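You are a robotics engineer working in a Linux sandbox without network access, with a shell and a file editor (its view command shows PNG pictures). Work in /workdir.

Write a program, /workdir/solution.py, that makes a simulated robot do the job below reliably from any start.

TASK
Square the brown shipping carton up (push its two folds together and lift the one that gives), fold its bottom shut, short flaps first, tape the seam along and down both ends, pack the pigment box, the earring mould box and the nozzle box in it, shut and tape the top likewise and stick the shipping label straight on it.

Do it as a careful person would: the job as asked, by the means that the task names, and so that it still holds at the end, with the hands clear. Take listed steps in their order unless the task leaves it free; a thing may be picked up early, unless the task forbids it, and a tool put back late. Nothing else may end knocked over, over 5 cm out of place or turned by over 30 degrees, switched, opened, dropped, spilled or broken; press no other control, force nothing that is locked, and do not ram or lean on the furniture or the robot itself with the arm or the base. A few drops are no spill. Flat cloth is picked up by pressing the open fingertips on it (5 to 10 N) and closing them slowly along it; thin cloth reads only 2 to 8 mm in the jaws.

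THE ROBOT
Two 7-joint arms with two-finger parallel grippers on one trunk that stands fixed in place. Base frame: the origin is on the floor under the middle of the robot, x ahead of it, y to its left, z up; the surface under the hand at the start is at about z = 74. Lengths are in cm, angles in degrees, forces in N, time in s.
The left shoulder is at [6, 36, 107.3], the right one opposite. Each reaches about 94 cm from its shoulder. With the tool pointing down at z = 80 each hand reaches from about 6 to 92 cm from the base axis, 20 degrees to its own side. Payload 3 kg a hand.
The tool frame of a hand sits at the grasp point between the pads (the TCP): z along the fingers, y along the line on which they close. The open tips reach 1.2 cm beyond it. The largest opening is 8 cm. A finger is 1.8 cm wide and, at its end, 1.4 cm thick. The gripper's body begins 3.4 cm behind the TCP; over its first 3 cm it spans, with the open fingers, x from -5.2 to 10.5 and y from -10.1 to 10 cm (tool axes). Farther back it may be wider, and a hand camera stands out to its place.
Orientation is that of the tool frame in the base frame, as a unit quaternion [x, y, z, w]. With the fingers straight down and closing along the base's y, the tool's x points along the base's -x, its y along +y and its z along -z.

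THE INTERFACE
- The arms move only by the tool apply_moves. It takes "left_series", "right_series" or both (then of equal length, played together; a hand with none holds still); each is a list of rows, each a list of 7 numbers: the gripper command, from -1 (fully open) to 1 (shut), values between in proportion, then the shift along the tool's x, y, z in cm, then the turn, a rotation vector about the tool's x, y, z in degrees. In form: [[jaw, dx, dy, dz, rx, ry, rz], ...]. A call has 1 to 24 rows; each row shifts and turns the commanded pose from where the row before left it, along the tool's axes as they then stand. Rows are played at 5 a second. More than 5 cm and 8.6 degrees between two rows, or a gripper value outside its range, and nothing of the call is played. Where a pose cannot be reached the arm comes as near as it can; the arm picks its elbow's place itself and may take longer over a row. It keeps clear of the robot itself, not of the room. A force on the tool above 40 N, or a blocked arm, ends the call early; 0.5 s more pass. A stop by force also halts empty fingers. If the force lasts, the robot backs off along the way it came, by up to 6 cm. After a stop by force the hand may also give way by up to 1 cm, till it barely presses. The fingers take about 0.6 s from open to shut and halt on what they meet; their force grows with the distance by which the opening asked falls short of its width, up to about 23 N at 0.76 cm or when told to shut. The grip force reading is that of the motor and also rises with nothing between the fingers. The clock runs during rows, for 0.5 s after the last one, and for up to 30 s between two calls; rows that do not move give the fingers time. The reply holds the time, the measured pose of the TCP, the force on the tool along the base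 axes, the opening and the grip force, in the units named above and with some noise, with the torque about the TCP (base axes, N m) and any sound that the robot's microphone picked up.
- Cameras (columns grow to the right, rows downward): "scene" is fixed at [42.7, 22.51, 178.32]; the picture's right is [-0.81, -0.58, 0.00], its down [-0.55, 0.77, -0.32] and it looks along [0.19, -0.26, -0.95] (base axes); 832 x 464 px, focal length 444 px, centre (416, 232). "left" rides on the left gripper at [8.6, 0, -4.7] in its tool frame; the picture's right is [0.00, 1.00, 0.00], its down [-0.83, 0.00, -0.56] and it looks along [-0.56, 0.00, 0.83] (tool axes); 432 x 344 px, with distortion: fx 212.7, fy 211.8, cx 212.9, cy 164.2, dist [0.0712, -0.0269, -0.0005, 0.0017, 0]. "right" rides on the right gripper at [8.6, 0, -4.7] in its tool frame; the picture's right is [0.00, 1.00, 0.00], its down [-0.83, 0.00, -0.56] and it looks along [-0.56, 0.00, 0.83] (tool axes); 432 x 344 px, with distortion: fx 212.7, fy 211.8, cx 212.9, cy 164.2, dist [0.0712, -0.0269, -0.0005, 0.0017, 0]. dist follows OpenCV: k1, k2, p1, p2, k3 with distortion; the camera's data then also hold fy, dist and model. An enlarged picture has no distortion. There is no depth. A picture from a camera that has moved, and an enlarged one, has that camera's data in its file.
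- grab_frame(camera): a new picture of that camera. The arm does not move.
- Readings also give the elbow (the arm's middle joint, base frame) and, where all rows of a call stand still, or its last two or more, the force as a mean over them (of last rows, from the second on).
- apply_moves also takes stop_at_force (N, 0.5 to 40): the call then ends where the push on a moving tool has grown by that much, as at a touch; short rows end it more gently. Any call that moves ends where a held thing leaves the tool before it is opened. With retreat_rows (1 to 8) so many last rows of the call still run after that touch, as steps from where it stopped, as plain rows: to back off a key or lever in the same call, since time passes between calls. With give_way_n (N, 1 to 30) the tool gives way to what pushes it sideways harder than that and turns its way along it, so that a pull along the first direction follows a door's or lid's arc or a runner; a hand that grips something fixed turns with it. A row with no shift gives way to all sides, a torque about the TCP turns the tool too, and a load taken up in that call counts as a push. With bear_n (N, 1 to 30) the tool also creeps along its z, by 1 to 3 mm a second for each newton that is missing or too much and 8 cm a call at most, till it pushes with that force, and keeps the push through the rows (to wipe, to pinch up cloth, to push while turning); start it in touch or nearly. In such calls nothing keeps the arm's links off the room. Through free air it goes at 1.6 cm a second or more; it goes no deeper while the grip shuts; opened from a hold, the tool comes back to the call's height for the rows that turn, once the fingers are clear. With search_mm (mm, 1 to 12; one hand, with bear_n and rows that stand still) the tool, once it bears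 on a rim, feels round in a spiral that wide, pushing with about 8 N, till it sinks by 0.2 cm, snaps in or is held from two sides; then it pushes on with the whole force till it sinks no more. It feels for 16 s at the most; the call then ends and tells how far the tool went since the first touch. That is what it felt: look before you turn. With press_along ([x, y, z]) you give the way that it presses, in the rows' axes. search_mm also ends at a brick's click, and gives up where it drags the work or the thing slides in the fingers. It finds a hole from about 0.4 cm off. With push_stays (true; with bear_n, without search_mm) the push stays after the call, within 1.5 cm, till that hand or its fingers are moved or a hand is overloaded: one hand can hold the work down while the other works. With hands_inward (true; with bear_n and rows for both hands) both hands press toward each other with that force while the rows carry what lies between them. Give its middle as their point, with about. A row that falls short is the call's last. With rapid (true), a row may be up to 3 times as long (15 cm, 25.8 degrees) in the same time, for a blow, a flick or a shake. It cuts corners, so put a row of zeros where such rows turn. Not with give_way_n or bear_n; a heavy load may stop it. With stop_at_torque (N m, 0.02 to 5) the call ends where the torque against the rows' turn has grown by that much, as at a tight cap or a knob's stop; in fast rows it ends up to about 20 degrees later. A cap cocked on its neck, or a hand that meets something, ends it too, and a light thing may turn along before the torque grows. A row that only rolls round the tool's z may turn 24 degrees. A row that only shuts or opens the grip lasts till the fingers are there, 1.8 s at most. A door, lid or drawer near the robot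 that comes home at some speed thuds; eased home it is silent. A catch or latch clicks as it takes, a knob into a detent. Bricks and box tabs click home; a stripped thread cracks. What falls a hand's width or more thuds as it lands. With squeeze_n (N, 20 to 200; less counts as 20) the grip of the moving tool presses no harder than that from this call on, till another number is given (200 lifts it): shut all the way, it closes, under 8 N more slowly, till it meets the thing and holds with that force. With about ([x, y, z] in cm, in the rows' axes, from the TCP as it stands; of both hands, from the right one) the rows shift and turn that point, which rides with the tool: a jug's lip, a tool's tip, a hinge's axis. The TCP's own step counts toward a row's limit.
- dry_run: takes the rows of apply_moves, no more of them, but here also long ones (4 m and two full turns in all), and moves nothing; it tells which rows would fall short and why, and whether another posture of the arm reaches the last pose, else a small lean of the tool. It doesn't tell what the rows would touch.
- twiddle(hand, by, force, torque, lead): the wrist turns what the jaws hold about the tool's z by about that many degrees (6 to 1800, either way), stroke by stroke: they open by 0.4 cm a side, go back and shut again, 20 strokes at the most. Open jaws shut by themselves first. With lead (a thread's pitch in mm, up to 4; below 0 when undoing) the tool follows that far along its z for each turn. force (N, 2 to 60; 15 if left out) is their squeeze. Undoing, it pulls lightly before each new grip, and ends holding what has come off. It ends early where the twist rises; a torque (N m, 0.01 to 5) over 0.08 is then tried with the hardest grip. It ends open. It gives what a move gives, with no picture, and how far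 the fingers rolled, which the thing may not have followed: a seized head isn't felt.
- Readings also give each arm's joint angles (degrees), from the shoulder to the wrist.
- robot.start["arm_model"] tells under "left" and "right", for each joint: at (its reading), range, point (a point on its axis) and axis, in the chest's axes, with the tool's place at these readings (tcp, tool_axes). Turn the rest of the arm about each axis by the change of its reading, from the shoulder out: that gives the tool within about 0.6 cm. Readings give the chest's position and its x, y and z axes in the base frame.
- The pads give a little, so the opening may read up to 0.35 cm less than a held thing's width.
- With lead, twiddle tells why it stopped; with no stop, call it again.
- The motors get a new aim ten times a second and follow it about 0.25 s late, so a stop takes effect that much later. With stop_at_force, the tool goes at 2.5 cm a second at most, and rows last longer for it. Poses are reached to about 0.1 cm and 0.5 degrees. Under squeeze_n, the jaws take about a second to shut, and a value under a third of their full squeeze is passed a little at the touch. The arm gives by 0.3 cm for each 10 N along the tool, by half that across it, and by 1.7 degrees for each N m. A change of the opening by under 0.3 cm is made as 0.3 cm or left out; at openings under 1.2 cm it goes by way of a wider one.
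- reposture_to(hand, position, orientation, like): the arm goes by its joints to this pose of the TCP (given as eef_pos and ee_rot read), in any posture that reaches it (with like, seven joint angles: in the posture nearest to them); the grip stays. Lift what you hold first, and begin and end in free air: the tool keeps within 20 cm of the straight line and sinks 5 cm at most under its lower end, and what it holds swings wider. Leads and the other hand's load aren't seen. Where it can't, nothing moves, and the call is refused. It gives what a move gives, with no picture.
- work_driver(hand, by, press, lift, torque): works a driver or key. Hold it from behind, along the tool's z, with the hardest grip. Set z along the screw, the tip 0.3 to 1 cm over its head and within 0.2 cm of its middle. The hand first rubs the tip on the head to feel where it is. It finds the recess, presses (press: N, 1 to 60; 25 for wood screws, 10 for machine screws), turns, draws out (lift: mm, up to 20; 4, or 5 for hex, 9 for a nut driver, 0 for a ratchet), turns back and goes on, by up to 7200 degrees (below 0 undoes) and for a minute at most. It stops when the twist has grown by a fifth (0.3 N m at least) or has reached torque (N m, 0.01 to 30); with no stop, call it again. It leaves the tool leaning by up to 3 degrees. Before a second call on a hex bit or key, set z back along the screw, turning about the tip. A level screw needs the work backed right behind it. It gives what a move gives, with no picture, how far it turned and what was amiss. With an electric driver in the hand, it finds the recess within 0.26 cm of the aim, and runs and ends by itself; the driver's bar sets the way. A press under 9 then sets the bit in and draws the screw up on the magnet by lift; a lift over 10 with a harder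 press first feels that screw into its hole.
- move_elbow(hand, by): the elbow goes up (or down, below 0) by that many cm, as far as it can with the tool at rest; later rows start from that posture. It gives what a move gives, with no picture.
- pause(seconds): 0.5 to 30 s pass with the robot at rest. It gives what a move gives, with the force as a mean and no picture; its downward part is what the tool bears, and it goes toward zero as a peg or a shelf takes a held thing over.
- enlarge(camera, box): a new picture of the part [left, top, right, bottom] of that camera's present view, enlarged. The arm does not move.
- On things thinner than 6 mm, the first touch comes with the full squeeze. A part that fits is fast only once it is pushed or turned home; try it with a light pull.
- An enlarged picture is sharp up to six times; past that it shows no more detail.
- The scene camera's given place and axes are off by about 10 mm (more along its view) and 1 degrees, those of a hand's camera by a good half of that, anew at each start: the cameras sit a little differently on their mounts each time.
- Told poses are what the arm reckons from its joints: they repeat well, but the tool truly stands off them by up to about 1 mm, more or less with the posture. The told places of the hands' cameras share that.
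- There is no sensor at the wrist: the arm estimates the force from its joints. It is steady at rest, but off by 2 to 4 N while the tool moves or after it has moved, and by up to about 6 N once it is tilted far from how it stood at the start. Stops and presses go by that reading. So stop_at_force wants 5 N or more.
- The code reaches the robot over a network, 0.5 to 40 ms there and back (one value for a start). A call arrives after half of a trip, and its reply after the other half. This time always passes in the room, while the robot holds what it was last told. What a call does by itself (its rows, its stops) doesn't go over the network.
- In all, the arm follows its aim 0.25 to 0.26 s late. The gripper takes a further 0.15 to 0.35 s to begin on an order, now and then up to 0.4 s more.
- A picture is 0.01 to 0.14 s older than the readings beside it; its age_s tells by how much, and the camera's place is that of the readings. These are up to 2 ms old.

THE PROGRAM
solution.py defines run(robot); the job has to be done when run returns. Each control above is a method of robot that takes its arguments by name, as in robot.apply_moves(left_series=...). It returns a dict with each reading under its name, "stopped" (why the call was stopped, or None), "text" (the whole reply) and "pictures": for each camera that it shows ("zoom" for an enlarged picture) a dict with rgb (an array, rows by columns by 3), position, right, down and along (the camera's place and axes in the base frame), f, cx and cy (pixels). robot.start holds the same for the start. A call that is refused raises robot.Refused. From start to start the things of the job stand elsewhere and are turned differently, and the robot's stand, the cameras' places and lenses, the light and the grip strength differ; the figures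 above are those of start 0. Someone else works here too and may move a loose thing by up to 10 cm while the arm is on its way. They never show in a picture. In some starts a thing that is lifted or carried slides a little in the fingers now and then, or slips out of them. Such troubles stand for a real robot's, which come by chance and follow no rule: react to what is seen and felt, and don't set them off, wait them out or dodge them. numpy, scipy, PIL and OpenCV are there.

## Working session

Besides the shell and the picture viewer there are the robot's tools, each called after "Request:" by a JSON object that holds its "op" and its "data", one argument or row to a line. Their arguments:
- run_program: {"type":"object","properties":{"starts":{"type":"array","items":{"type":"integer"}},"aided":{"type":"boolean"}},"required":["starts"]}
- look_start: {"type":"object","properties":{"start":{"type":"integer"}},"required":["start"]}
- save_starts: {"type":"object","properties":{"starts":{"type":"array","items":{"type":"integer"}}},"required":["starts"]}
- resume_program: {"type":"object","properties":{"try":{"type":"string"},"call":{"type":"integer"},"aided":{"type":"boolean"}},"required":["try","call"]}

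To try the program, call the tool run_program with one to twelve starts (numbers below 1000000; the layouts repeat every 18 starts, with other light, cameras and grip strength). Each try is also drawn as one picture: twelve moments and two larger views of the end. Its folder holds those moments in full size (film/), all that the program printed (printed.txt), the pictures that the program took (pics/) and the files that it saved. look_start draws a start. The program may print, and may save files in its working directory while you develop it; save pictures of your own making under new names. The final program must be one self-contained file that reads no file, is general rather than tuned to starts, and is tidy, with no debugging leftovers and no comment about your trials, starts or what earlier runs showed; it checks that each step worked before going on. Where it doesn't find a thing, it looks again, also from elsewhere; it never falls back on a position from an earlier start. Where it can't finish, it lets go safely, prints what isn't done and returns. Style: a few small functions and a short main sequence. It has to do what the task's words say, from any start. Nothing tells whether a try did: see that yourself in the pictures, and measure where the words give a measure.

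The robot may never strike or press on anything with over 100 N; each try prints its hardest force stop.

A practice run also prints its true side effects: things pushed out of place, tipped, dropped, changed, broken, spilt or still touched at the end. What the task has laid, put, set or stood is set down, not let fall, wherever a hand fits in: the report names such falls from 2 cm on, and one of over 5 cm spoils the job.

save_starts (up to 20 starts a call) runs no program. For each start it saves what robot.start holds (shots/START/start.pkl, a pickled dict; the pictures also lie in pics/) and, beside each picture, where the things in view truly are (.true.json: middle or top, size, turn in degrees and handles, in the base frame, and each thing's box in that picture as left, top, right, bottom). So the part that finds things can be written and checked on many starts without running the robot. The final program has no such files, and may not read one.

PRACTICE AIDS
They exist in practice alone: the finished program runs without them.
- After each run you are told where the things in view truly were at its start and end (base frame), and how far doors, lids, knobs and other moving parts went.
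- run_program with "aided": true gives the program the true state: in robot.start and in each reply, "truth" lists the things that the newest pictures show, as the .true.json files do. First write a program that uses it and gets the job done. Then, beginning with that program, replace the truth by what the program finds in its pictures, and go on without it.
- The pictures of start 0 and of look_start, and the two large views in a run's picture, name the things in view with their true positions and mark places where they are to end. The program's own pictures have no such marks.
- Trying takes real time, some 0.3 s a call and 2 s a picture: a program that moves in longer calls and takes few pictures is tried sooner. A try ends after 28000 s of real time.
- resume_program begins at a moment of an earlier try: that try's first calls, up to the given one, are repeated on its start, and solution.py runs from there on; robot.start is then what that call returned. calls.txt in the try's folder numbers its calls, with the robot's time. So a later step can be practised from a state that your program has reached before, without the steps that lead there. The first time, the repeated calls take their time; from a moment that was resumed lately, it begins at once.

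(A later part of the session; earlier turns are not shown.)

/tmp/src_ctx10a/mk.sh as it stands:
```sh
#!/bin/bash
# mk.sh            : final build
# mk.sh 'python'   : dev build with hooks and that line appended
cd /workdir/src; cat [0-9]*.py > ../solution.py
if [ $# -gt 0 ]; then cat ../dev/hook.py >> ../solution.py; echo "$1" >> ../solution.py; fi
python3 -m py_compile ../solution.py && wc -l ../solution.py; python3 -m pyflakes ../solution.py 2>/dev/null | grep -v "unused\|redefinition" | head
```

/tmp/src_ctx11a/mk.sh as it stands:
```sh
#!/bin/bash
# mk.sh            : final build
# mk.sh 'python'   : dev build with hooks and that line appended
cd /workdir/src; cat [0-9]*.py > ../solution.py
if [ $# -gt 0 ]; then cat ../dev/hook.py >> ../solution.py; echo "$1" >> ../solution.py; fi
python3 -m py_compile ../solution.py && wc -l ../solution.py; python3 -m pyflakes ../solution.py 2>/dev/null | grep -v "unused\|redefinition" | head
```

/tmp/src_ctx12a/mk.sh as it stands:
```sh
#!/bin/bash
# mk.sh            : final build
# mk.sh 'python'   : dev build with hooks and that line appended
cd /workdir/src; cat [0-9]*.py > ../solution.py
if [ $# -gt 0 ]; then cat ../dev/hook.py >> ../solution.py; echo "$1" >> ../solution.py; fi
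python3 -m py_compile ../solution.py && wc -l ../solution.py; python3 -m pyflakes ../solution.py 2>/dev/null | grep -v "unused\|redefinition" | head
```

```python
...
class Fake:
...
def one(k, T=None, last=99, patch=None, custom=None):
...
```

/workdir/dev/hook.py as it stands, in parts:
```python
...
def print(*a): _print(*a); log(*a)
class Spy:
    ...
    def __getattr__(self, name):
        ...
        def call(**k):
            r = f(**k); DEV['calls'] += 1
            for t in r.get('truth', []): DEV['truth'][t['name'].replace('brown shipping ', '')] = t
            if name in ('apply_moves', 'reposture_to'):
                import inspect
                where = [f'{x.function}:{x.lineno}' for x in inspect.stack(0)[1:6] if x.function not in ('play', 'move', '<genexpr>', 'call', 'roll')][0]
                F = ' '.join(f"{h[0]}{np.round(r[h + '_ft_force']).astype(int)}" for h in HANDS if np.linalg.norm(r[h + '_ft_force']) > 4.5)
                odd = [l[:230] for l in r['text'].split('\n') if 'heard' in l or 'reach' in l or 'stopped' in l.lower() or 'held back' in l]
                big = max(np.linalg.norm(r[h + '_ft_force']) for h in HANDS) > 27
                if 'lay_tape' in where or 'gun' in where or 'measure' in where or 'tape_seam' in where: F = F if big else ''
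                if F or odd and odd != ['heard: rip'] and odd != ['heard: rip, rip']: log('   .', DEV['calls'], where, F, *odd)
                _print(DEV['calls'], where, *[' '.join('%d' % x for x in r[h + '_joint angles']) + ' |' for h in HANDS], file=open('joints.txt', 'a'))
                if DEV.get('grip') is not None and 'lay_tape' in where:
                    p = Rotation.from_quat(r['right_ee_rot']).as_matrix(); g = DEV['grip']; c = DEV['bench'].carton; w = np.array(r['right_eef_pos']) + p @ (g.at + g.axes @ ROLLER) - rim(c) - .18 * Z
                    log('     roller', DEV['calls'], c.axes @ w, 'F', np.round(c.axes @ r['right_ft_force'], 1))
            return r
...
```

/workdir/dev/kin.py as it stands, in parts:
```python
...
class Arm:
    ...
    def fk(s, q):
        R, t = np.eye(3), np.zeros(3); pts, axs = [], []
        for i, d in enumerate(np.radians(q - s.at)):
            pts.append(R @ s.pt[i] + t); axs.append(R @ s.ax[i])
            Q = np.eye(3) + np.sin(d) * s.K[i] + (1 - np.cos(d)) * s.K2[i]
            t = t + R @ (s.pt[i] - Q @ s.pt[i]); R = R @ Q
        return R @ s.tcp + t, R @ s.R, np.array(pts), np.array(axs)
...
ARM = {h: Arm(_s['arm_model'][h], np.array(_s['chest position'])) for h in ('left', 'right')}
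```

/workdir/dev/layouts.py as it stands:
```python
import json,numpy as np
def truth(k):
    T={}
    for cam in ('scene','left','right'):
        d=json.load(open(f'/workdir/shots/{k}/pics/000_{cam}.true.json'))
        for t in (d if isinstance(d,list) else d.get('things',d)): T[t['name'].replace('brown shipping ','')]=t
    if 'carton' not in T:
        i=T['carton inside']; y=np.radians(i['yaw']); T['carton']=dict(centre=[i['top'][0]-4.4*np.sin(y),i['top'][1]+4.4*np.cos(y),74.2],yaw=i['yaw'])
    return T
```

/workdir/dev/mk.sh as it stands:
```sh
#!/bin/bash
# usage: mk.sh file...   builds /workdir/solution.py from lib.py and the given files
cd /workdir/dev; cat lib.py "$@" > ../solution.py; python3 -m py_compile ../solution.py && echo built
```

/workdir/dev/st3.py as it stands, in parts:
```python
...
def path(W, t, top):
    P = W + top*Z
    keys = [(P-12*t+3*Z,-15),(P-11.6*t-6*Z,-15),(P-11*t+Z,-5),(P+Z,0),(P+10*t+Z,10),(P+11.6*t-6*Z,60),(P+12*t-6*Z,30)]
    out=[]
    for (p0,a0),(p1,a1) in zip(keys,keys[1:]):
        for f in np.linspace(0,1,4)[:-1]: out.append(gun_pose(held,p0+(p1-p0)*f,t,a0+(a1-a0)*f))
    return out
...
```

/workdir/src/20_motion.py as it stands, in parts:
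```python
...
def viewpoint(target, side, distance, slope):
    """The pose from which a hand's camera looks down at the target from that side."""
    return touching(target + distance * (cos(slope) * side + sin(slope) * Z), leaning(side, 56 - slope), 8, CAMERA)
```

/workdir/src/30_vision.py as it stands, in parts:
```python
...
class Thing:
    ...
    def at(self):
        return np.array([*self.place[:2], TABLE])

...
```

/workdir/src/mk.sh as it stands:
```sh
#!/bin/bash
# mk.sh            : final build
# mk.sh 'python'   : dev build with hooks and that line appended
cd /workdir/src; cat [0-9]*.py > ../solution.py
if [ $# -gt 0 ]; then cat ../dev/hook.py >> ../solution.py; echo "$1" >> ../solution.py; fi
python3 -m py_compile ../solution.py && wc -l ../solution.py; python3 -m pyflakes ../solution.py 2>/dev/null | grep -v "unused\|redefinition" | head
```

```bash
cd /workdir; cat > /tmp/e.py <<'EOF'
import sys; sys.path.insert(0,'dev'); from ed import sub
sub('40', "viewpoint(middle, side, 44, 45)", "viewpoint(middle, side, 47, 43)")
EOF
python3 /tmp/e.py; cd dev; cat > /tmp/t.py <<'EOF'
import sys; sys.path.insert(0,'/workdir/dev')
import ghost, numpy as np
from kin import ARM
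old = ghost.Fake.apply_moves
def am(s, **k):
    r = old(s, **k)
    if s.step == 8 and s.where.startswith(('take_gun','tape_seam','measure','lay_tape')): print(s.where, s.q['right'].round().astype(int), ARM['right'].fk(s.q['right'])[2][3].round(), s.at['right'][0].round(), '|', s.q['left'].round().astype(int))
    return r
ghost.Fake.apply_moves = am
ghost.one(1, last=9)
EOF
python3 /tmp/t.py | head -24; sed -n 1,40p kin.py
```

```text
import pickle, numpy as np
from scipy.spatial.transform import Rotation as Rot
_s = pickle.load(open('/workdir/shots/0/start.pkl', 'rb'))
class Arm:
    def __init__(s, model, chest):
        s.at = np.array(model['at']); s.lim = np.array(model['range']); s.pt = np.array(model['point']) + chest
        s.ax = np.array(model['axis']); s.ax /= np.linalg.norm(s.ax, axis=1)[:, None]
        s.tcp = np.array(model['tcp']) + chest; s.R = Rot.from_matrix(np.array(model['tool_axes']).T).as_matrix()
        s.K = [np.array([[0, -a[2], a[1]], [a[2], 0, -a[0]], [-a[1], a[0], 0]]) for a in s.ax]; s.K2 = [k @ k for k in s.K]
    def fk(s, q):
        R, t = np.eye(3), np.zeros(3); pts, axs = [], []
        for i, d in enumerate(np.radians(q - s.at)):
            pts.append(R @ s.pt[i] + t); axs.append(R @ s.ax[i])
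            Q = np.eye(3) + np.sin(d) * s.K[i] + (1 - np.cos(d)) * s.K2[i]
            t = t + R @ (s.pt[i] - Q @ s.pt[i]); R = R @ Q
        return R @ s.tcp + t, R @ s.R, np.array(pts), np.array(axs)
    def ik(s, p, R, q, iters=60, centre=0.05):
        q = np.array(q, float); mid = s.lim.mean(1); half = (s.lim[:, 1] - s.lim[:, 0]) / 2
        for it in range(iters):
            a, A, pts, axs = s.fk(q)
            e = np.r_[(p - a) / 30, Rot.from_matrix(R @ A.T).as_rotvec()]
            if np.linalg.norm(e) < 1e-3 and it > 3: break
            J = np.vstack([np.cross(axs, a - pts).T / 30, axs.T])
            Ji = J.T @ np.linalg.inv(J @ J.T + 1e-3 * np.eye(6))
            n = (q - mid) / half
            dq = Ji @ e + (np.eye(7) - Ji @ J) @ (-centre * n ** 5 * 4)
            q = np.clip(q + np.degrees(dq * min(1, 0.4 / np.abs(dq).max())), s.lim[:, 0] + 1, s.lim[:, 1] - 1)
        return q, np.linalg.norm(e)
    def margin(s, q): return np.minimum(q - s.lim[:, 0], s.lim[:, 1] - q).min()
ARM = {h: Arm(_s['arm_model'][h], np.array(_s['chest position'])) for h in ('left', 'right')}
```

```bash
cd /workdir/dev; sed -i 's/print(s.where/sys.stderr.write(str((s.where/; s/s.q\[.left.\].round().astype(int))$/s.q["left"].round().astype(int))).replace("array","")+"\\n")/' /tmp/t.py; python3 /tmp/t.py 2>&1 | head -24; python3 -c "
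import sys; sys.path.insert(0,'.')
import ghost; print(ghost.one(1,last=9))" | head -5
```

```text
== 1 calls 162 rows 1180 0:[36,-17,-73] 1:[39,-29,-73] 2:[36,-22,90] 3:[43,-22,18] 8:[42,-22,45]
   0 lookout:627: SHORT r -2.2 [  8 -61  10 173   9  67 -22]; limit r4 1.0
   8 measure_grip:998: links 1.1 hand-fore
   8 lay_tape:1029: links -7.0 l7-elbow
   8 lay_tape:1031: links -9.1 l7-elbow
```

```bash
cd /workdir/dev; cat > tr.py <<'EOF'
"""trace of joints in the ghost: tr.py layout step prefixes"""
import sys, ghost, numpy as np
from kin import ARM
k, st = int(sys.argv[1]), int(sys.argv[2]); old = ghost.Fake.reply
def rp(s):
    if getattr(s, 'step', 0) == st and s.where.startswith(tuple(sys.argv[3:]) or ''): print(s.where, s.q['right'].round().astype(int), ARM['right'].fk(s.q['right'])[2][3].round(), s.at['right'][0].round(), '|', s.q['left'].round().astype(int), s.at['left'][0].round())
    return old(s)
ghost.Fake.reply = rp
ghost.one(k, last=st + 1)
EOF
python3 tr.py 1 8 take_gun tape_seam measure lay_tape | head -22; grep -h "tape_seam\|take_gun\|measure" ../runs/085_start3/joints.txt | head -12
```

```text
take_gun:972 [-60 -33 117 128  26  31  46] [  2. -15. 132.] [40. 10. 91.] | [-20 -47 -11 157  -8  69 -24] [ 32  52 108]
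take_gun:975 [-69 -47 131 124  46  23  34] [  2.  -9. 125.] [40. 10. 80.] | [-20 -47 -11 157  -8  69 -24] [ 32  52 108]
take_gun:976 [-67 -55 130 121  59  26  27] [  1.  -7. 121.] [40. 10. 77.] | [-20 -47 -11 157  -8  69 -24] [ 32  52 108]
take_gun:977 [-67 -55 130 121  59  26  27] [  1.  -7. 121.] [40. 10. 77.] | [-20 -47 -11 157  -8  69 -24] [ 32  52 108]
tape_seam:1064 [-39 -46  84 119  38  59  33] [ -6. -16. 130.] [ 40.  10. 107.] | [-20 -47 -11 157  -8  69 -24] [ 32  52 108]
tape_seam:1065 [-117  -31  107   97   77  135   36] [ 21. -23. 133.] [ 53. -12. 118.] | [-20 -47 -11 157  -8  69 -24] [ 32  52 108]
measure_grip:998 [-117  -31  107   97   77  135   36] [ 21. -23. 133.] [ 53. -12. 118.] | [ 21 -30  13 126  29  52 -38] [ 44.   4. 131.]
measure_grip:998 [-117  -31  107   97   77  135   36] [ 21. -23. 133.] [ 53. -12. 118.] | [  1 -38  45 121  12  52  23] [ 36.  -6. 131.]
lay_tape:1029 [-117  -31  107   97   77  135   36] [ 21. -23. 133.] [ 53. -12. 118.] | [-33 -27  94 116  17  55  55] [ 30. -17. 106.]
lay_tape:1031 [-116  -45  106  103   80  136   21] [ 24. -18. 128.] [ 52. -12. 106.] | [-33 -27  94 116  17  55  55] [ 30. -17. 106.]
lay_tape:1033 [-116  -45  106  103   80  136   21] [ 24. -18. 128.] [ 52. -12. 106.] | [-65 -48 115  93  35  58  44] [ 39. -26.  99.]
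lay_tape:1034 [-116  -45  106  103   80  136   21] [ 24. -18. 128.] [ 52. -12. 106.] | [-63 -63 110  94  53  58  37] [ 39. -26.  92.]
lay_tape:1036 [-113  -46  101  108   77  138   17] [ 23. -17. 128.] [ 50. -14. 106.] | [-63 -63 110  94  53  58  37] [ 39. -26.  92.]
lay_tape:1037 [-112  -44  100  108   76  138   18] [ 22. -18. 129.] [ 50. -15. 107.] | [-63 -63 110  94  53  58  37] [ 39. -26.  92.]
lay_tape:1038 [-112  -43   99  108   75  138   19] [ 22. -18. 130.] [ 50. -15. 109.] | [-63 -63 110  94  53  58  37] [ 39. -26.  92.]
lay_tape:1040 [-107  -35   94  114   66  136   17] [ 19. -21. 133.] [ 47. -18. 111.] | [-63 -63 110  94  53  58  37] [ 39. -26.  92.]
lay_tape:1042 [-107  -35   94  114   66  136   17] [ 19. -21. 133.] [ 47. -18. 111.] | [-62 -63 108  93  53  61  38] [ 38. -26.  93.]
lay_tape:1043 [-107  -35   94  114   66  136   17] [ 19. -21. 133.] [ 47. -18. 111.] | [-49 -42 110 123  69  25 -30] [ 38. -18.  96.]
lay_tape:1044 [-107  -35   94  114   66  136   17] [ 19. -21. 133.] [ 47. -18. 111.] | [-50 -50 112 122  82  28 -36] [ 38. -18.  92.]
lay_tape:1045 [-83 -21  64 133  42 129   7] [ 12. -27. 138.] [ 36. -29. 110.] | [-50 -50 112 122  82  28 -36] [ 38. -18.  92.]
lay_tape:1046 [-74 -14  39 147  29 122 -44] [ 11. -33. 140.] [ 27. -38. 105.] | [-50 -50 112 122  82  28 -36] [ 38. -18.  92.]
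lay_tape:1047 [-70 -10  31 149  24 118 -45] [ 11. -36. 140.] [ 25. -40. 103.] | [-50 -50 112 122  82  28 -36] [ 38. -18.  92.]
166 take_gun:967 -31 -46 0 157 0 68 -31 | 13 57 34 83 -60 45 81 |
167 take_gun:968 -31 -46 0 157 0 68 -31 | 14 60 32 81 -61 43 82 |
170 tape_seam:1054 -31 -46 0 157 0 68 -31 | -36 56 67 67 23 80 77 |
171 measure_grip:990 10 28 16 55 23 74 -56 | -36 56 67 67 23 80 77 |
173 measure_grip:990 24 4 13 93 0 44 -1 | -36 56 67 67 23 80 77 |
464 take_gun:967 -31 -46 0 157 0 68 -31 | 14 57 32 82 -58 45 80 |
465 take_gun:968 -31 -46 0 157 0 68 -31 | 15 60 30 81 -60 43 81 |
468 tape_seam:1054 -31 -46 0 157 0 68 -31 | -34 60 67 71 19 74 74 |
469 measure_grip:990 6 29 14 61 28 76 -72 | -34 60 67 71 19 74 74 |
471 measure_grip:990 17 0 13 106 16 36 -26 | -34 60 67 71 19 74 74 |
513 take_gun:967 -31 -46 0 157 0 68 -31 | 14 57 33 82 -59 46 82 |
514 take_gun:968 -31 -46 0 157 0 68 -31 | 15 60 31 80 -60 44 82 |
```

```bash
cd /workdir; python3 - <<'EOF'
s=open('dev/hook.py').read()
s=s.replace("'F', np.round(c.axes @ r['right_ft_force'], 1))", "'F', np.round(c.axes @ r['right_ft_force'], 1), *re.findall('heard: (.*)', r['text']))")
open('dev/hook.py','w').write(s)
EOF
src/mk.sh "TRIES=3"
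```

```text
1397 ../solution.py
```

Request:
{"op": "run_program", "data": {
  "starts": [1,17,10],
  "aided": true
}}

```text
start 1: the program ran to its end; ended at 1089 s after 627 calls; force stops 0; side effects: po label is still touched; picture: runs/086_start1/film.png
truly, at the start (base frame, cm): pigment box middle [60.6, -15.7, 75.7], turned -90.0 degrees; brown shipping carton inside top [31.6, -18.5, 81.3], turned -73.0 degrees; earring mould box middle [62.2, -27.9, 75.5], turned -140.0 degrees; nozzle box middle [56.8, -7.1, 75.4], turned -175.0 degrees; shipping label middle [39.1, 32.7, 81.5], turned -78.0 degrees; brown shipping carton back wall middle [40.1, -30.5, 75.1], turned to 178.0 degrees (shut 90.0, open 0.0); brown shipping carton back top flap middle [48.3, -27.9, 75.1], turned to 0.0 degrees (shut 90.0, open 0.0); red tape gun middle [44.1, 11.6, 76.9], turned -4.0 degrees; brown shipping carton back bottom flap middle [31.8, -33.1, 75.1], turned to 0.0 degrees (shut 90.0, open 0.0); brown shipping carton front top flap middle [44.1, -14.6, 74.2], turned to 0.0 degrees (shut 90.0, open 0.0); brown shipping carton left top flap middle [42.8, -11.8, 74.8], turned to 0.0 degrees (shut 90.0, open 0.0); brown shipping carton left wall middle [35.0, -14.3, 74.8], turned to 2.0 degrees (shut 90.0, open 0.0); brown shipping carton front bottom flap middle [27.6, -19.8, 74.2], turned to 0.0 degrees (shut 90.0, open 0.0); brown shipping carton left bottom flap middle [27.1, -16.8, 74.8], turned to 0.0 degrees (shut 90.0, open 0.0); leaflet middle [79.0, -15.9, 87.3], turned -91.0 degrees; label feeder middle [42.6, 33.5, 77.7], turned -78.0 degrees
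truly, at the end (base frame, cm): brown shipping carton middle [40.3, -20.2, 79.2], turned 43.0 degrees; shipping label middle [35.5, 52.0, 106.6], turned 0.0 degrees; brown shipping carton left top flap middle [40.4, -30.0, 83.9], turned to 89.9 degrees (shut 90.0, open 0.0); brown shipping carton left wall middle [37.8, -32.4, 79.2], turned to 89.8 degrees (shut 90.0, open 0.0); brown shipping carton back top flap middle [47.7, -28.1, 84.3], turned to 90.3 degrees (shut 90.0, open 0.0); label feeder middle [42.6, 33.5, 77.7], turned -78.0 degrees; brown shipping carton front top flap middle [42.7, -22.8, 84.3], turned to 90.3 degrees (shut 90.0, open 0.0); brown shipping carton back wall middle [50.1, -30.7, 79.2], turned to 90.2 degrees (shut 90.0, open 0.0); brown shipping carton right top flap middle [50.0, -20.9, 83.9], turned to 89.9 degrees (shut 90.0, open 0.0)
truly, parts that move: brown shipping carton back wall turns from 90 (shut) to 0 (open) degrees: 178 at the start, 45 to 178 on the way, 90.2 at the end; brown shipping carton back top flap turns from 90 (shut) to 0 (open) degrees: 0 at the start, -96.7 to 91 on the way, 90.3 at the end; brown shipping carton back bottom flap turns from 90 (shut) to 0 (open) degrees: 0 at the start, -95.1 to 90.8 on the way, 90 at the end; brown shipping carton front top flap turns from 90 (shut) to 0 (open) degrees: 0 at the start, -95.3 to 90.3 on the way, 90.3 at the end; brown shipping carton left top flap turns from 90 (shut) to 0 (open) degrees: 0 at the start, -0.1 to 109.4 on the way, 89.9 at the end; brown shipping carton left wall turns from 90 (shut) to 0 (open) degrees: 2 at the start, 2 to 135 on the way, 89.8 at the end; brown shipping carton front bottom flap turns from 90 (shut) to 0 (open) degrees: 0 at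 the start, -95.9 to 90.4 on the way, 90 at the end; brown shipping carton left bottom flap turns from 90 (shut) to 0 (open) degrees: 0 at the start, 0 to 111.7 on the way, 89.7 at the end
Trying to square the carton up: the carton is not square
Trying to stick the label on: it found no way there; nothing moved
Trying to stick the label on: it found no way there; nothing moved
Trying to stick the label on: it found no way there; nothing moved
FAILED stick the label on

start 17: the program ran to its end; ended at 521 s after 301 calls; force stops 1, the hardest at 40 N; side effects: none; picture: runs/086_start17/film.png
truly, at the start (base frame, cm): brown shipping carton middle [44.0, 2.7, 74.2], turned -83.0 degrees; pigment box middle [69.3, -3.6, 75.7], turned -138.0 degrees; brown shipping carton inside top [39.6, 2.1, 81.3], turned -83.0 degrees; earring mould box middle [67.7, -19.6, 75.5], turned 143.0 degrees; nozzle box middle [64.1, 10.1, 75.4], turned 170.0 degrees; shipping label middle [48.6, 42.5, 81.5], turned -94.0 degrees; brown shipping carton back top flap middle [54.3, -10.2, 75.1], turned to 0.0 degrees (shut 90.0, open 0.0); label feeder middle [52.1, 42.3, 77.7], turned -94.0 degrees; red tape gun middle [59.4, 26.0, 76.9], turned -5.0 degrees; brown shipping carton back wall middle [45.7, -11.2, 75.1], turned to 178.0 degrees (shut 90.0, open 0.0); leaflet middle [88.5, -3.3, 87.3], turned -85.0 degrees; brown shipping carton front top flap middle [52.6, 3.7, 74.2], turned to 0.0 degrees (shut 90.0, open 0.0); brown shipping carton back bottom flap middle [37.1, -12.3, 75.1], turned to 0.0 degrees (shut 90.0, open 0.0); brown shipping carton left top flap middle [51.8, 6.7, 74.8], turned to 0.0 degrees (shut 90.0, open 0.0); brown shipping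 carton left wall middle [43.6, 5.7, 74.8], turned to 2.0 degrees (shut 90.0, open 0.0); brown shipping carton left bottom flap middle [35.5, 4.7, 74.8], turned to 0.0 degrees (shut 90.0, open 0.0)
truly, at the end (base frame, cm): brown shipping carton middle [45.4, -7.3, 86.1], turned -142.0 degrees; pigment box middle [69.3, -3.6, 75.7], turned -138.0 degrees; earring mould box middle [67.7, -19.6, 75.5], turned 143.0 degrees; nozzle box middle [64.1, 10.1, 75.4], turned 170.0 degrees; shipping label middle [48.6, 42.5, 81.5], turned -94.0 degrees; label feeder middle [52.1, 42.3, 77.7], turned -94.0 degrees; brown shipping carton right wall middle [41.8, -19.3, 86.1], turned to 89.9 degrees (shut 90.0, open 0.0); brown shipping carton right bottom flap middle [44.6, -17.1, 91.0], turned to 86.7 degrees (shut 90.0, open 0.0); brown shipping carton back bottom flap middle [52.6, -16.5, 93.5], turned to 49.5 degrees (shut 90.0, open 0.0)
truly, parts that move: brown shipping carton back top flap turns from 90 (shut) to 0 (open) degrees: 0 at the start, 0 to 3.7 on the way, 1.2 at the end; brown shipping carton back wall turns from 90 (shut) to 0 (open) degrees: 178 at the start, 45 to 178 on the way, 90.1 at the end; brown shipping carton front top flap turns from 90 (shut) to 0 (open) degrees: 0 at the start, -0.2 to 1 on the way, 0.9 at the end; brown shipping carton back bottom flap turns from 90 (shut) to 0 (open) degrees: 0 at the start, -95.7 to 90.8 on the way, 49.5 at the end; brown shipping carton left top flap turns from 90 (shut) to 0 (open) degrees: 0 at the start, 0 to 0 on the way, 0 at the end; brown shipping carton left wall turns from 90 (shut) to 0 (open) degrees: 2 at the start, 2 to 135 on the way, 89.9 at the end; brown shipping carton left bottom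 flap turns from 90 (shut) to 0 (open) degrees: 0 at the start, 0 to 109.5 on the way, 86.7 at the end; brown shipping carton front bottom flap turns from 90 (shut) to 0 (open) degrees: 0 at the start, -95.1 to 90.3 on the way, 49.5 at the end
Trying to square the carton up: a move was stopped: stopped in row 2 (right hand): the force on the tool passed its limit at 40 N (the readings are from after the stop); the commanded pose is now the measured one
Trying to tape the bottom: a hand could not get where it had to
Trying to tape the bottom: a hand could not get where it had to
Trying to tape the bottom: a hand could not get where it had to
FAILED tape the bottom

start 10: the program ran to its end; ended at 1030 s after 566 calls; force stops 0; side effects: none; picture: runs/086_start10/film.png
truly, at the start (base frame, cm): brown shipping carton middle [52.1, -30.2, 74.2], turned -55.0 degrees; pigment box middle [58.7, -9.2, 75.7], turned 148.0 degrees; brown shipping carton inside top [48.5, -32.8, 81.3], turned -55.0 degrees; earring mould box middle [75.1, -18.8, 75.5], turned 60.0 degrees; nozzle box middle [71.9, -3.8, 75.4], turned 155.0 degrees; shipping label middle [58.4, 27.6, 81.5], turned -94.0 degrees; red tape gun middle [56.9, 11.0, 76.9], turned -2.0 degrees; brown shipping carton left bottom flap middle [43.6, -32.5, 74.8], turned to 0.0 degrees (shut 90.0, open 0.0); brown shipping carton front bottom flap middle [45.0, -35.2, 74.2], turned to 0.0 degrees (shut 90.0, open 0.0); brown shipping carton back bottom flap middle [53.2, -46.6, 75.1], turned to 0.0 degrees (shut 90.0, open 0.0); label feeder middle [62.0, 27.4, 77.7], turned -94.0 degrees; brown shipping carton left wall middle [50.3, -27.7, 74.8], turned to 2.0 degrees (shut 90.0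, open 0.0); brown shipping carton back wall middle [60.2, -41.6, 75.1], turned to 178.0 degrees (shut 90.0, open 0.0); brown shipping carton left top flap middle [57.1, -23.0, 74.8], turned to 0.0 degrees (shut 90.0, open 0.0); brown shipping carton front top flap middle [59.1, -25.2, 74.2], turned to 0.0 degrees (shut 90.0, open 0.0); brown shipping carton back top flap middle [67.2, -36.6, 75.1], turned to 0.0 degrees (shut 90.0, open 0.0)
truly, at the end (base frame, cm): brown shipping carton middle [56.6, -11.7, 79.2], turned 21.0 degrees; shipping label middle [58.4, 27.6, 81.5], turned -94.0 degrees; brown shipping carton left top flap middle [53.0, -20.7, 84.1], turned to 86.7 degrees (shut 90.0, open 0.0)
truly, parts that move: brown shipping carton left bottom flap turns from 90 (shut) to 0 (open) degrees: 0 at the start, 0 to 110.4 on the way, 89.7 at the end; brown shipping carton front bottom flap turns from 90 (shut) to 0 (open) degrees: 0 at the start, -94.6 to 90.3 on the way, 90 at the end; brown shipping carton back bottom flap turns from 90 (shut) to 0 (open) degrees: 0 at the start, -97.1 to 90.7 on the way, 90 at the end; brown shipping carton left wall turns from 90 (shut) to 0 (open) degrees: 2 at the start, 2 to 135 on the way, 89.7 at the end; brown shipping carton back wall turns from 90 (shut) to 0 (open) degrees: 178 at the start, 45 to 178 on the way, 90.3 at the end; brown shipping carton left top flap turns from 90 (shut) to 0 (open) degrees: 0 at the start, -0.3 to 110.4 on the way, 86.7 at the end; brown shipping carton front top flap turns from 90 (shut) to 0 (open) degrees: 0 at the start, -94.4 to 89.5 on the way, 48.8 at the end; brown shipping carton back top flap turns from 90 (shut) to 0 (open) degrees: 0 at the start, -95.1 to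 90.9 on the way, 50.2 at the end
Trying to tape the top: a hand could not get where it had to
Trying to tape the top: the tape gun is not to be seen
Trying to tape the top: the tape gun is not to be seen
FAILED tape the top
```

```bash
cd /workdir; python3 dev/sum.py 086 | cut -c1-220 | head -70
```

```text
##### 086_start1
== 1 square the carton up call 34 t 43
Trying to square the carton up: the carton is not square
== 8 tape the bottom call 206 t 351
   . 261 travel:265 r[-2  0 -5] stopped in row 13 (left hand): the arm was blocked
== 14 pack the nozzle box call 396 t 688
  L51 nozzle  q0.56 [57 -7  4] err [ 0.05 -0.06 -1.27]
== 22 stick the label on call 578 t 1027
Trying to stick the label on: it found no way there; nothing moved
Trying to stick the label on: it found no way there; nothing moved
Trying to stick the label on: it found no way there; nothing moved
FAILED stick the label on
carton 0:[37,-16,-72] 1:[39,-27,-73] 2:[39,-27,-85] 2:[36,-22,90] 3:[44,-22,18] 7:[44,-22,13] 8:[44,-22,42] 10:[43,-22,6] 12:[39,-9,5] 15:[45,-24,17] 19:[45,-25,38] 19:[45,-25,43]
##### 086_start10
== 1 square the carton up call 34 t 43
   . 41 square_up:711 l[-9 16  6] r[ 11 -11   0]
== 19 tape the top call 478 t 886
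   . 512 lay_tape:1033  left hand (row 4: the arm would meet the other arm; short by 1.4 cm and 0.0 degrees)
   . 514 rise:260 l[ 0  4 -3] r[ 2 -2 -7] left hand (row 3: the arm would meet the other arm; short by 3.3 cm and 0.0 degrees)
   . 516 lay_gun_down:985  heard: thud stopped in row 17 (right hand): the held thing left the tool
Trying to tape the top: a hand could not get where it had to
  L69 tape gu q0.22 [57 11 -1] err [-1.82 13.28  7.01]
  L70 tape gu q0.26 [57 11 -1] err [-1.82 13.28  7.01]
  L71 tape gu q0.46 [57 11 -1] err [-1.82 13.28  7.01]
Trying to tape the top: the tape gun is not to be seen
  L73 tape gu q0.20 [57 11 -1] err [-1.82 13.28  7.01]
  L74 tape gu q0.26 [57 11 -1] err [-1.82 13.28  7.01]
  L75 tape gu q0.42 [57 11 -1] err [-1.82 13.28  7.01]
Trying to tape the top: the tape gun is not to be seen
FAILED tape the top
carton 0:[50,-32,-54] 1:[56,-35,-55] 2:[54,-35,-81] 2:[60,-38,90] 3:[53,-26,18] 7:[53,-26,12] 8:[53,-26,26] 10:[53,-26,12] 12:[53,-31,12] 13:[53,-46,0] 15:[59,-18,18]
##### 086_start17
== 0 find the things call 0 t 0
  L1 tape gu q0.98 [59 25 -6] err
== 1 square the carton up call 33 t 42
   . 43 square_up:714 l[-3  4  2] r[-5 -3 12] stopped in row 2 (right hand): the force on the tool passed its limit at 40 N 
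Trying to square the carton up: a move was stopped: stopped in row 2 (right hand): the force on the tool passed its limit at 40 N 
== 8 tape the bottom call 176 t 300
   . 211 lay_tape:1033  left hand (row 3: the arm would meet the other arm; short by 3.4 cm and 0.0 degrees)
Trying to tape the bottom: a hand could not get where it had to
   . 249 lay_tape:1033  left hand (row 3: the arm would meet the other arm; short by 2.8 cm and 0.0 degrees)
Trying to tape the bottom: a hand could not get where it had to
   . 287 lay_tape:1033  left hand (row 3: the arm would meet the other arm; short by 3.2 cm and 0.0 degrees)
Trying to tape the bottom: a hand could not get where it had to
FAILED tape the bottom
carton 0:[44,2,-84] 1:[45,-8,-82] 2:[49,-12,90] 3:[50,-12,19] 7:[50,-13,13] 8:[50,-13,39]
```

View /workdir/runs/086_start10/film.png

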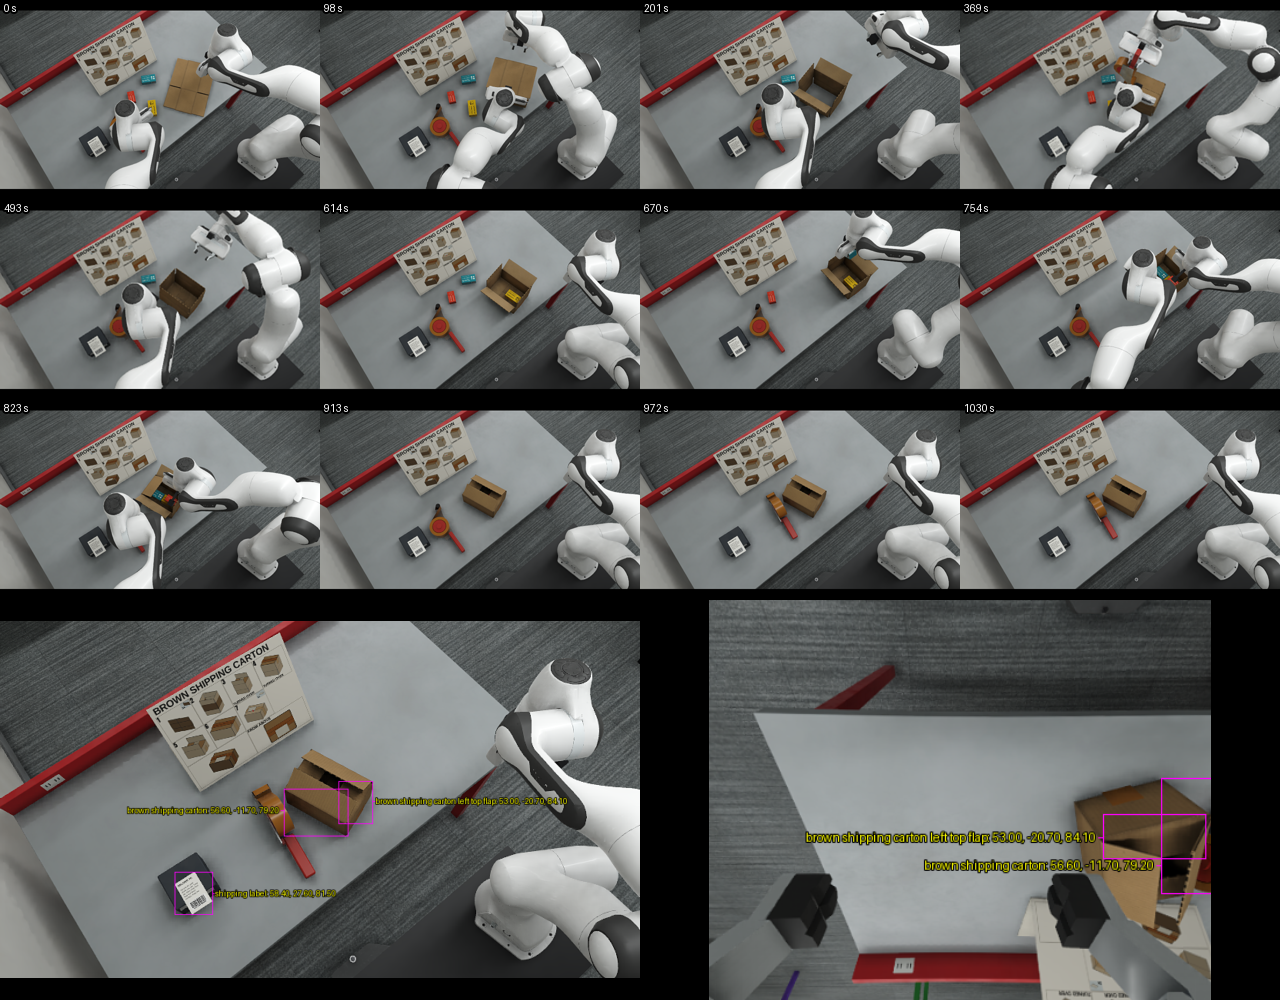

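```bash
cd /workdir; sed -n 1029,1036p solution.py; for r in 1 17 10; do echo == $r; grep "tape_seam\|take_gun:97[2-6]\|measure\|lay_tape:10\(29\|3[0-4]\)" runs/086_start$r/joints.txt | awk 'NR<=22' | awk '{if ($2!=p) print; p=$2}' ; done
```

```text
    arms.move(left=on_seam(12, 14))
    bench.confirm(carton, 'left', 'scene')
    roll(3, (13.5, -3.8, 10))
    arms.settle('right')
    arms.move(left=[on_seam(3, 8.5), on_seam(0, 6.5)])
    arms.move(0.7, 2, left=on_seam(0, -0.7))
    arms.sounds.clear()
    carton.place[:2] += (roll(0.5, (10.7, -3.8, 10))[0] - 11.4) * carton.axes[0, :2]
== 1
227 take_gun:975 -30 -45 0 157 -1 68 -30 | -68 -48 130 123 47 24 33 |
228 take_gun:976 -30 -45 0 157 -1 68 -30 | -71 -50 134 121 50 21 32 |
231 tape_seam:1065 -30 -45 0 157 -1 68 -30 | -47 25 63 100 43 98 54 |
232 measure_grip:998 8 -26 20 121 35 54 -46 | -47 26 63 100 43 99 54 |
236 lay_tape:1029 -34 -36 91 115 28 57 43 | -47 26 63 100 43 99 54 |
239 lay_tape:1031 -34 -36 91 115 28 57 42 | -43 33 58 107 37 89 45 |
240 lay_tape:1033 -66 -49 114 92 36 57 40 | -43 33 58 107 37 89 45 |
241 lay_tape:1034 -70 -50 123 94 35 49 41 | -43 33 58 107 37 89 45 |
519 take_gun:975 -31 -46 0 157 0 68 -30 | -67 -48 128 123 48 25 34 |
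520 take_gun:976 -31 -46 0 157 0 68 -30 | -70 -51 133 121 51 22 33 |
523 tape_seam:1065 -31 -46 0 157 0 68 -30 | -49 30 60 104 39 93 49 |
524 measure_grip:998 13 -19 20 125 38 46 -52 | -49 30 60 104 39 93 49 |
528 lay_tape:1029 -44 -33 106 117 26 46 42 | -49 30 60 104 39 93 49 |
531 lay_tape:1031 -44 -32 106 117 26 46 42 | -44 38 54 109 33 83 42 |
532 lay_tape:1033 -80 -44 136 91 22 46 46 | -44 38 54 109 33 83 42 |
533 lay_tape:1034 -82 -51 139 90 26 41 44 | -44 38 54 109 33 83 42 |
== 17
198 take_gun:975 -31 -46 0 157 0 68 -31 | -97 -69 135 70 35 45 45 |
199 take_gun:976 -31 -46 0 157 0 68 -31 | -98 -72 136 68 36 44 46 |
202 tape_seam:1065 -31 -46 0 157 0 68 -31 | -136 -34 134 80 83 121 50 |
203 measure_grip:998 8 -19 8 115 34 61 -59 | -136 -34 134 80 83 121 50 |
207 lay_tape:1029 -23 -25 75 129 18 48 35 | -136 -34 134 80 83 121 50 |
210 lay_tape:1031 -23 -25 74 129 18 48 35 | -135 -39 134 88 82 116 38 |
211 lay_tape:1033 -6 15 64 118 -33 49 70 | -135 -39 134 88 82 116 38 |
236 take_gun:975 -30 -46 -1 157 0 68 -31 | -98 -68 137 71 32 44 46 |
237 take_gun:976 -30 -46 -1 157 0 68 -31 | -99 -71 138 69 33 43 47 |
240 tape_seam:1065 -30 -46 -1 157 -1 68 -31 | -136 -33 134 81 82 120 50 |
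241 measure_grip:998 8 -19 9 115 35 61 -59 | -136 -33 134 81 83 120 50 |
245 lay_tape:1029 -23 -25 75 128 18 48 35 | -136 -33 134 81 82 120 50 |
248 lay_tape:1031 -23 -25 75 129 18 48 35 | -135 -38 135 89 82 115 38 |
249 lay_tape:1033 0 14 57 118 -31 48 69 | -135 -38 135 89 82 115 38 |
274 take_gun:975 -30 -46 0 157 0 68 -31 | -97 -68 136 71 34 44 45 |
275 take_gun:976 -30 -46 0 157 0 68 -31 | -99 -71 138 69 32 42 46 |
278 tape_seam:1065 -30 -46 0 157 0 68 -31 | -136 -33 135 80 83 120 50 |
279 measure_grip:998 7 -19 9 115 35 61 -59 | -136 -33 135 80 83 120 50 |
283 lay_tape:1029 -23 -25 74 129 18 48 35 | -136 -33 135 80 83 120 50 |
== 10
193 take_gun:975 -31 -45 0 157 0 68 -31 | 8 47 39 106 -69 40 93 |
194 take_gun:976 -31 -45 0 157 0 68 -31 | 10 50 36 104 -72 39 95 |
197 tape_seam:1065 -31 -45 0 157 0 68 -31 | -53 50 75 86 24 85 71 |
198 measure_grip:998 10 10 18 81 28 65 -57 | -53 50 75 86 24 85 71 |
202 lay_tape:1029 27 14 31 106 -21 51 50 | -53 50 75 86 24 85 71 |
205 lay_tape:1031 27 14 31 106 -21 51 50 | -53 54 69 94 21 78 62 |
206 lay_tape:1033 39 41 25 76 -31 57 54 | -53 54 69 94 21 78 62 |
207 lay_tape:1034 39 46 25 78 -35 50 57 | -53 54 69 94 21 78 62 |
499 take_gun:975 -30 -46 0 157 0 68 -31 | -95 -48 141 109 32 22 30 |
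500 take_gun:976 -30 -46 0 157 0 68 -31 | -97 -51 144 108 34 20 29 |
503 tape_seam:1065 -30 -46 0 157 0 68 -31 | -147 -46 131 73 96 115 52 |
504 measure_grip:998 6 20 14 75 30 69 -72 | -147 -46 131 73 96 115 52 |
508 lay_tape:1029 26 13 20 118 -17 36 34 | -147 -46 131 73 96 115 52 |
511 lay_tape:1031 26 13 20 118 -17 36 34 | -146 -54 132 78 97 113 41 |
512 lay_tape:1033 35 35 16 95 -25 39 41 | -146 -54 132 78 97 113 41 |
```

```bash
cd /workdir; cat dev/arms2.py; grep -h "roller" runs/086_start1/log.txt runs/086_start10/log.txt | cut -c1-120
```

```text
import numpy as np
from kin import ARM
def spheres(h, q, names=False):
    p, R, pts, ax = ARM[h].fk(np.array(q, float)); side = ax[5] * (1 if h == 'right' else -1); w = pts[5]; z = R[:, 2]
    f = ax[4] * np.sign((w - pts[3]) @ ax[4]); w7 = p - 20.7 * z; S = []
    def seg(n, a, b, r0, r1, k): S.extend((n, a + t * (b - a), r0 + t * (r1 - r0)) for t in np.linspace(0, 1, k))
    seg('upper', pts[1], pts[2], 6.5, 6, 6); seg('elbow', pts[3] - 4 * ax[3], pts[3] + 4 * ax[3], 6, 6, 3)
    seg('fore', w - 32 * f, w - 21 * f, 6, 5.3, 4); seg('neck', w - 19 * f + 3 * side, w - 13 * f + 7.5 * side, 4.8, 3.8, 3)
    seg('bar', w - 10 * f + 8.5 * side, w - 4 * f + 8.5 * side, 3.6, 4.4, 3); seg('hub', w + 8 * side, w + 1 * side, 5, 4.8, 4)
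    seg('l6', w, w7, 4.6, 4.4, 3); seg('l7', w7 - 4 * z, w7 + 8 * z, 4.4, 4.4, 5)
    n, c, r = zip(*S); return np.array(c), np.array(r), n
def hand(h, q):
    p, R = ARM[h].fk(np.array(q, float))[:2]
    P = np.array([(0, y, z, 2.6) for y in np.linspace(-7.8, 7.8, 7) for z in (-5.8, -8.3)] + [(9, 0, -6.9, 2.3), (5, 0, -9, 1.6)])
    return p + P[:, :3] @ R.T, P[:, 3], ('hand',) * len(P)
def gap(ql, qr):
    A, B, a, b = spheres('left', ql), spheres('right', qr), hand('left', ql), hand('right', qr); out = []
    for U, V in ((A, B), (A, b), (a, B)):
        d = np.linalg.norm(U[0][:, None] - V[0], axis=2) - U[1][:, None] - V[1]; i, j = np.unravel_index(d.argmin(), d.shape); out.append((d.min(), U[2][i] + '-' + V[2][j]))
    return min(out)
if __name__ == '__main__':
    import glob, re
    ok = []
    for f in sorted(glob.glob('/workdir/runs/*/joints.txt')):
        log = open(f.replace('joints', 'log')).read(); bad = {int(m[1]): m[2] for m in re.finditer(r'   \. (\d+) .*?((?:would meet|on|near) the other arm.{0,25})', log)}
        for l in open(f):
            t = l.replace('|', '').split(); q = np.array(t[-14:], float); q += .5 * np.sign(q); d, n = gap(q[:7], q[7:])
            if int(t[0]) in bad: print('MEET', f.split('/')[-2], t[0], t[1], '%.1f' % d, n, bad[int(t[0])])
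            elif d < 5: ok.append((round(d, 1), n, f.split('/')[-2], t[0], t[1]))
    for o in sorted(ok)[:45]: print(*o)
  L31 grip q0.73 roller [-17.7   -3.28   5.62] true [-17.56  -3.34   6.  ]
     roller 236 [14.15 -0.06  7.74] F [-1.9  2.4 -3.5]
     roller 239 [13.68  0.07 -3.87] F [-2.1  1.4 -4.2]
     roller 240 [13.68  0.06 -3.86] F [-1.8  1.9 -4.3]
     roller 241 [13.67  0.1  -3.85] F [-1.7  2.  -4.5]
     roller 242 [11.12  0.02 -3.76] F [ 3.1  2.2 -3.5] rip
     roller 243 [11.08 -0.04 -2.39] F [ 1.9  1.7 -5. ]
     roller 244 [11.08 -0.08 -0.93] F [ 2.4  2.8 -5.2] rip
     roller 245 [6.35 0.12 1.2 ] F [-0.1  2.8  9.6] rip, rip
     roller 246 [6.37 0.13 1.2 ] F [-0.4  3.  10.3]
     roller 247 [6.28 0.09 1.21] F [0.  3.  9.4]
     roller 248 [6.28 0.03 1.23] F [-0.2  1.7  8.8]
     roller 249 [-9.38  0.18  1.22] F [ 0.   0.6 10.9] rip, rip, rip
     roller 250 [-9.88  0.15  0.81] F [-2.4  1.5 -0.1]
     roller 251 [-12.59   0.13  -1.52] F [-2.1  2.6 -2.3] rip
     roller 252 [-11.2    0.12  -1.53] F [-3.6  2.6 -3.1]
     roller 253 [-11.07   0.16  -3.04] F [-6.   2.1 -1.4] rip
     roller 254 [-11.01   0.2   -4.66] F [-4.5  2.9 -2.7] rip
     roller 255 [-10.99   0.11  -4.65] F [-5.6  2.1 -3.3]
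     roller 256 [-10.97   0.11  -4.63] F [-4.8  1.9 -4.9]
     roller 257 [-10.95   0.09  -4.55] F [-5.2  0.8 -3.8] snap
     roller 258 [-16.04   0.22   0.07] F [-1.   2.8 -3.2]
  L67 grip q0.71 roller [-17.71  -3.28   5.62] true [-17.64  -3.32   5.92]
     roller 528 [14.12  0.05  7.74] F [-1.6  2.2 -3.1]
     roller 531 [13.6   0.13 -3.84] F [-2.7  2.7 -3.7]
     roller 532 [13.58  0.14 -3.8 ] F [-2.4  2.6 -3.5]
     roller 533 [13.56  0.12 -3.81] F [-2.6  2.5 -3.3]
     roller 534 [11.23  0.14 -3.7 ] F [ 2.6  2.2 -4.3] rip
     roller 535 [11.19  0.09 -2.42] F [ 1.8  2.6 -4.6]
     roller 536 [11.2   0.14 -0.84] F [ 2.6  3.  -4.9]
     roller 537 [6.33 0.05 1.17] F [-0.1  2.   5.4] rip
     roller 538 [6.33 0.03 1.17] F [-0.2  1.9  5.9]
     roller 539 [6.31 0.08 1.19] F [-0.   2.1  6.1]
     roller 540 [6.32 0.09 1.19] F [-0.1  1.8  5.9]
     roller 541 [-9.26  0.16  1.15] F [ 0.8  1.7 11.9] rip, rip, rip
     roller 542 [-9.7   0.05  0.83] F [-1.4  2.9  1.4]
     roller 543 [-12.37   0.07  -1.44] F [-1.9  3.9 -2.4]
     roller 544 [-11.34   0.05  -1.62] F [-7.4  2.1 -2. ]
     roller 545 [-11.13   0.06  -3.12] F [-6.1  1.5 -0.4]
     roller 546 [-11.11   0.06  -4.71] F [-6.2  1.5 -0.7]
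     roller 547 [-11.05   0.01  -4.72] F [-3.8  1.2 -3.8] snap
     roller 548 [-15.95  -0.01   0.04] F [-1.6  2.2 -4.6]
  L28 grip q0.78 roller [-17.51  -3.28   5.6 ] true [-17.45  -3.35   5.4 ]
     roller 202 [14.12  0.11  8.06] F [ 0.5 -2.1 -6.6]
     roller 205 [13.51 -0.02 -3.79] F [-0.3 -2.3 -5. ]
     roller 206 [13.49  0.05 -3.7 ] F [ 1.1 -1.1 -5.9]
     roller 207 [13.49  0.03 -3.72] F [ 2.  -1.5 -6.3]
     roller 208 [11.44  0.04 -3.74] F [ 5.5 -2.5 -4.5] rip
     roller 209 [11.38  0.   -2.37] F [ 5.6 -1.9 -6.8]
     roller 210 [11.34 -0.06 -0.9 ] F [ 4.8 -1.8 -7.8] rip
     roller 211 [6.11 0.04 1.15] F [ 1.  -2.7  2.9] rip, rip
     roller 212 [6.08 0.1  1.15] F [ 1.  -2.6  3.2]
     roller 213 [6.01 0.06 1.15] F [ 1.1 -3.1  2.2]
     roller 214 [6.02 0.03 1.15] F [ 1.1 -3.6  1.8]
     roller 215 [-9.48  0.16  1.13] F [ 1.3 -3.1  9.3] rip, rip, rip
     roller 216 [-9.67  0.2   0.92] F [ 2.6 -1.5  0.1] rip, rip
     roller 217 [-12.36   0.24  -1.43] F [-0.2 -3.  -4.3]
     roller 218 [-11.4    0.23  -1.79] F [-7.  -3.3 -4.1] rip
     roller 219 [-11.36   0.34  -3.21] F [-6.7 -3.7 -2.9] rip
     roller 220 [-11.31   0.36  -4.81] F [-6.6 -2.3 -3.4] rip
     roller 221 [-11.35   0.31  -4.83] F [-5.  -2.3 -5.4]
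     roller 222 [-11.28   0.34  -4.83] F [-6.1 -3.  -5. ]
     roller 223 [-11.33   0.33  -4.78] F [-5.6 -3.8 -4.1] snap
     roller 224 [-15.86   0.26   0.05] F [ 1.5 -1.5 -6.5]
  L66 grip q0.76 roller [-17.56  -3.28   5.63] true [-17.36  -3.3    5.7 ]
     roller 508 [14.13 -0.01  8.07] F [ 0.9 -3.  -6.7]
     roller 511 [13.52  0.01 -3.66] F [-0.3 -3.3 -6.2]
     roller 512 [13.55  0.05 -3.65] F [ 1.2 -2.9 -5.5]
```

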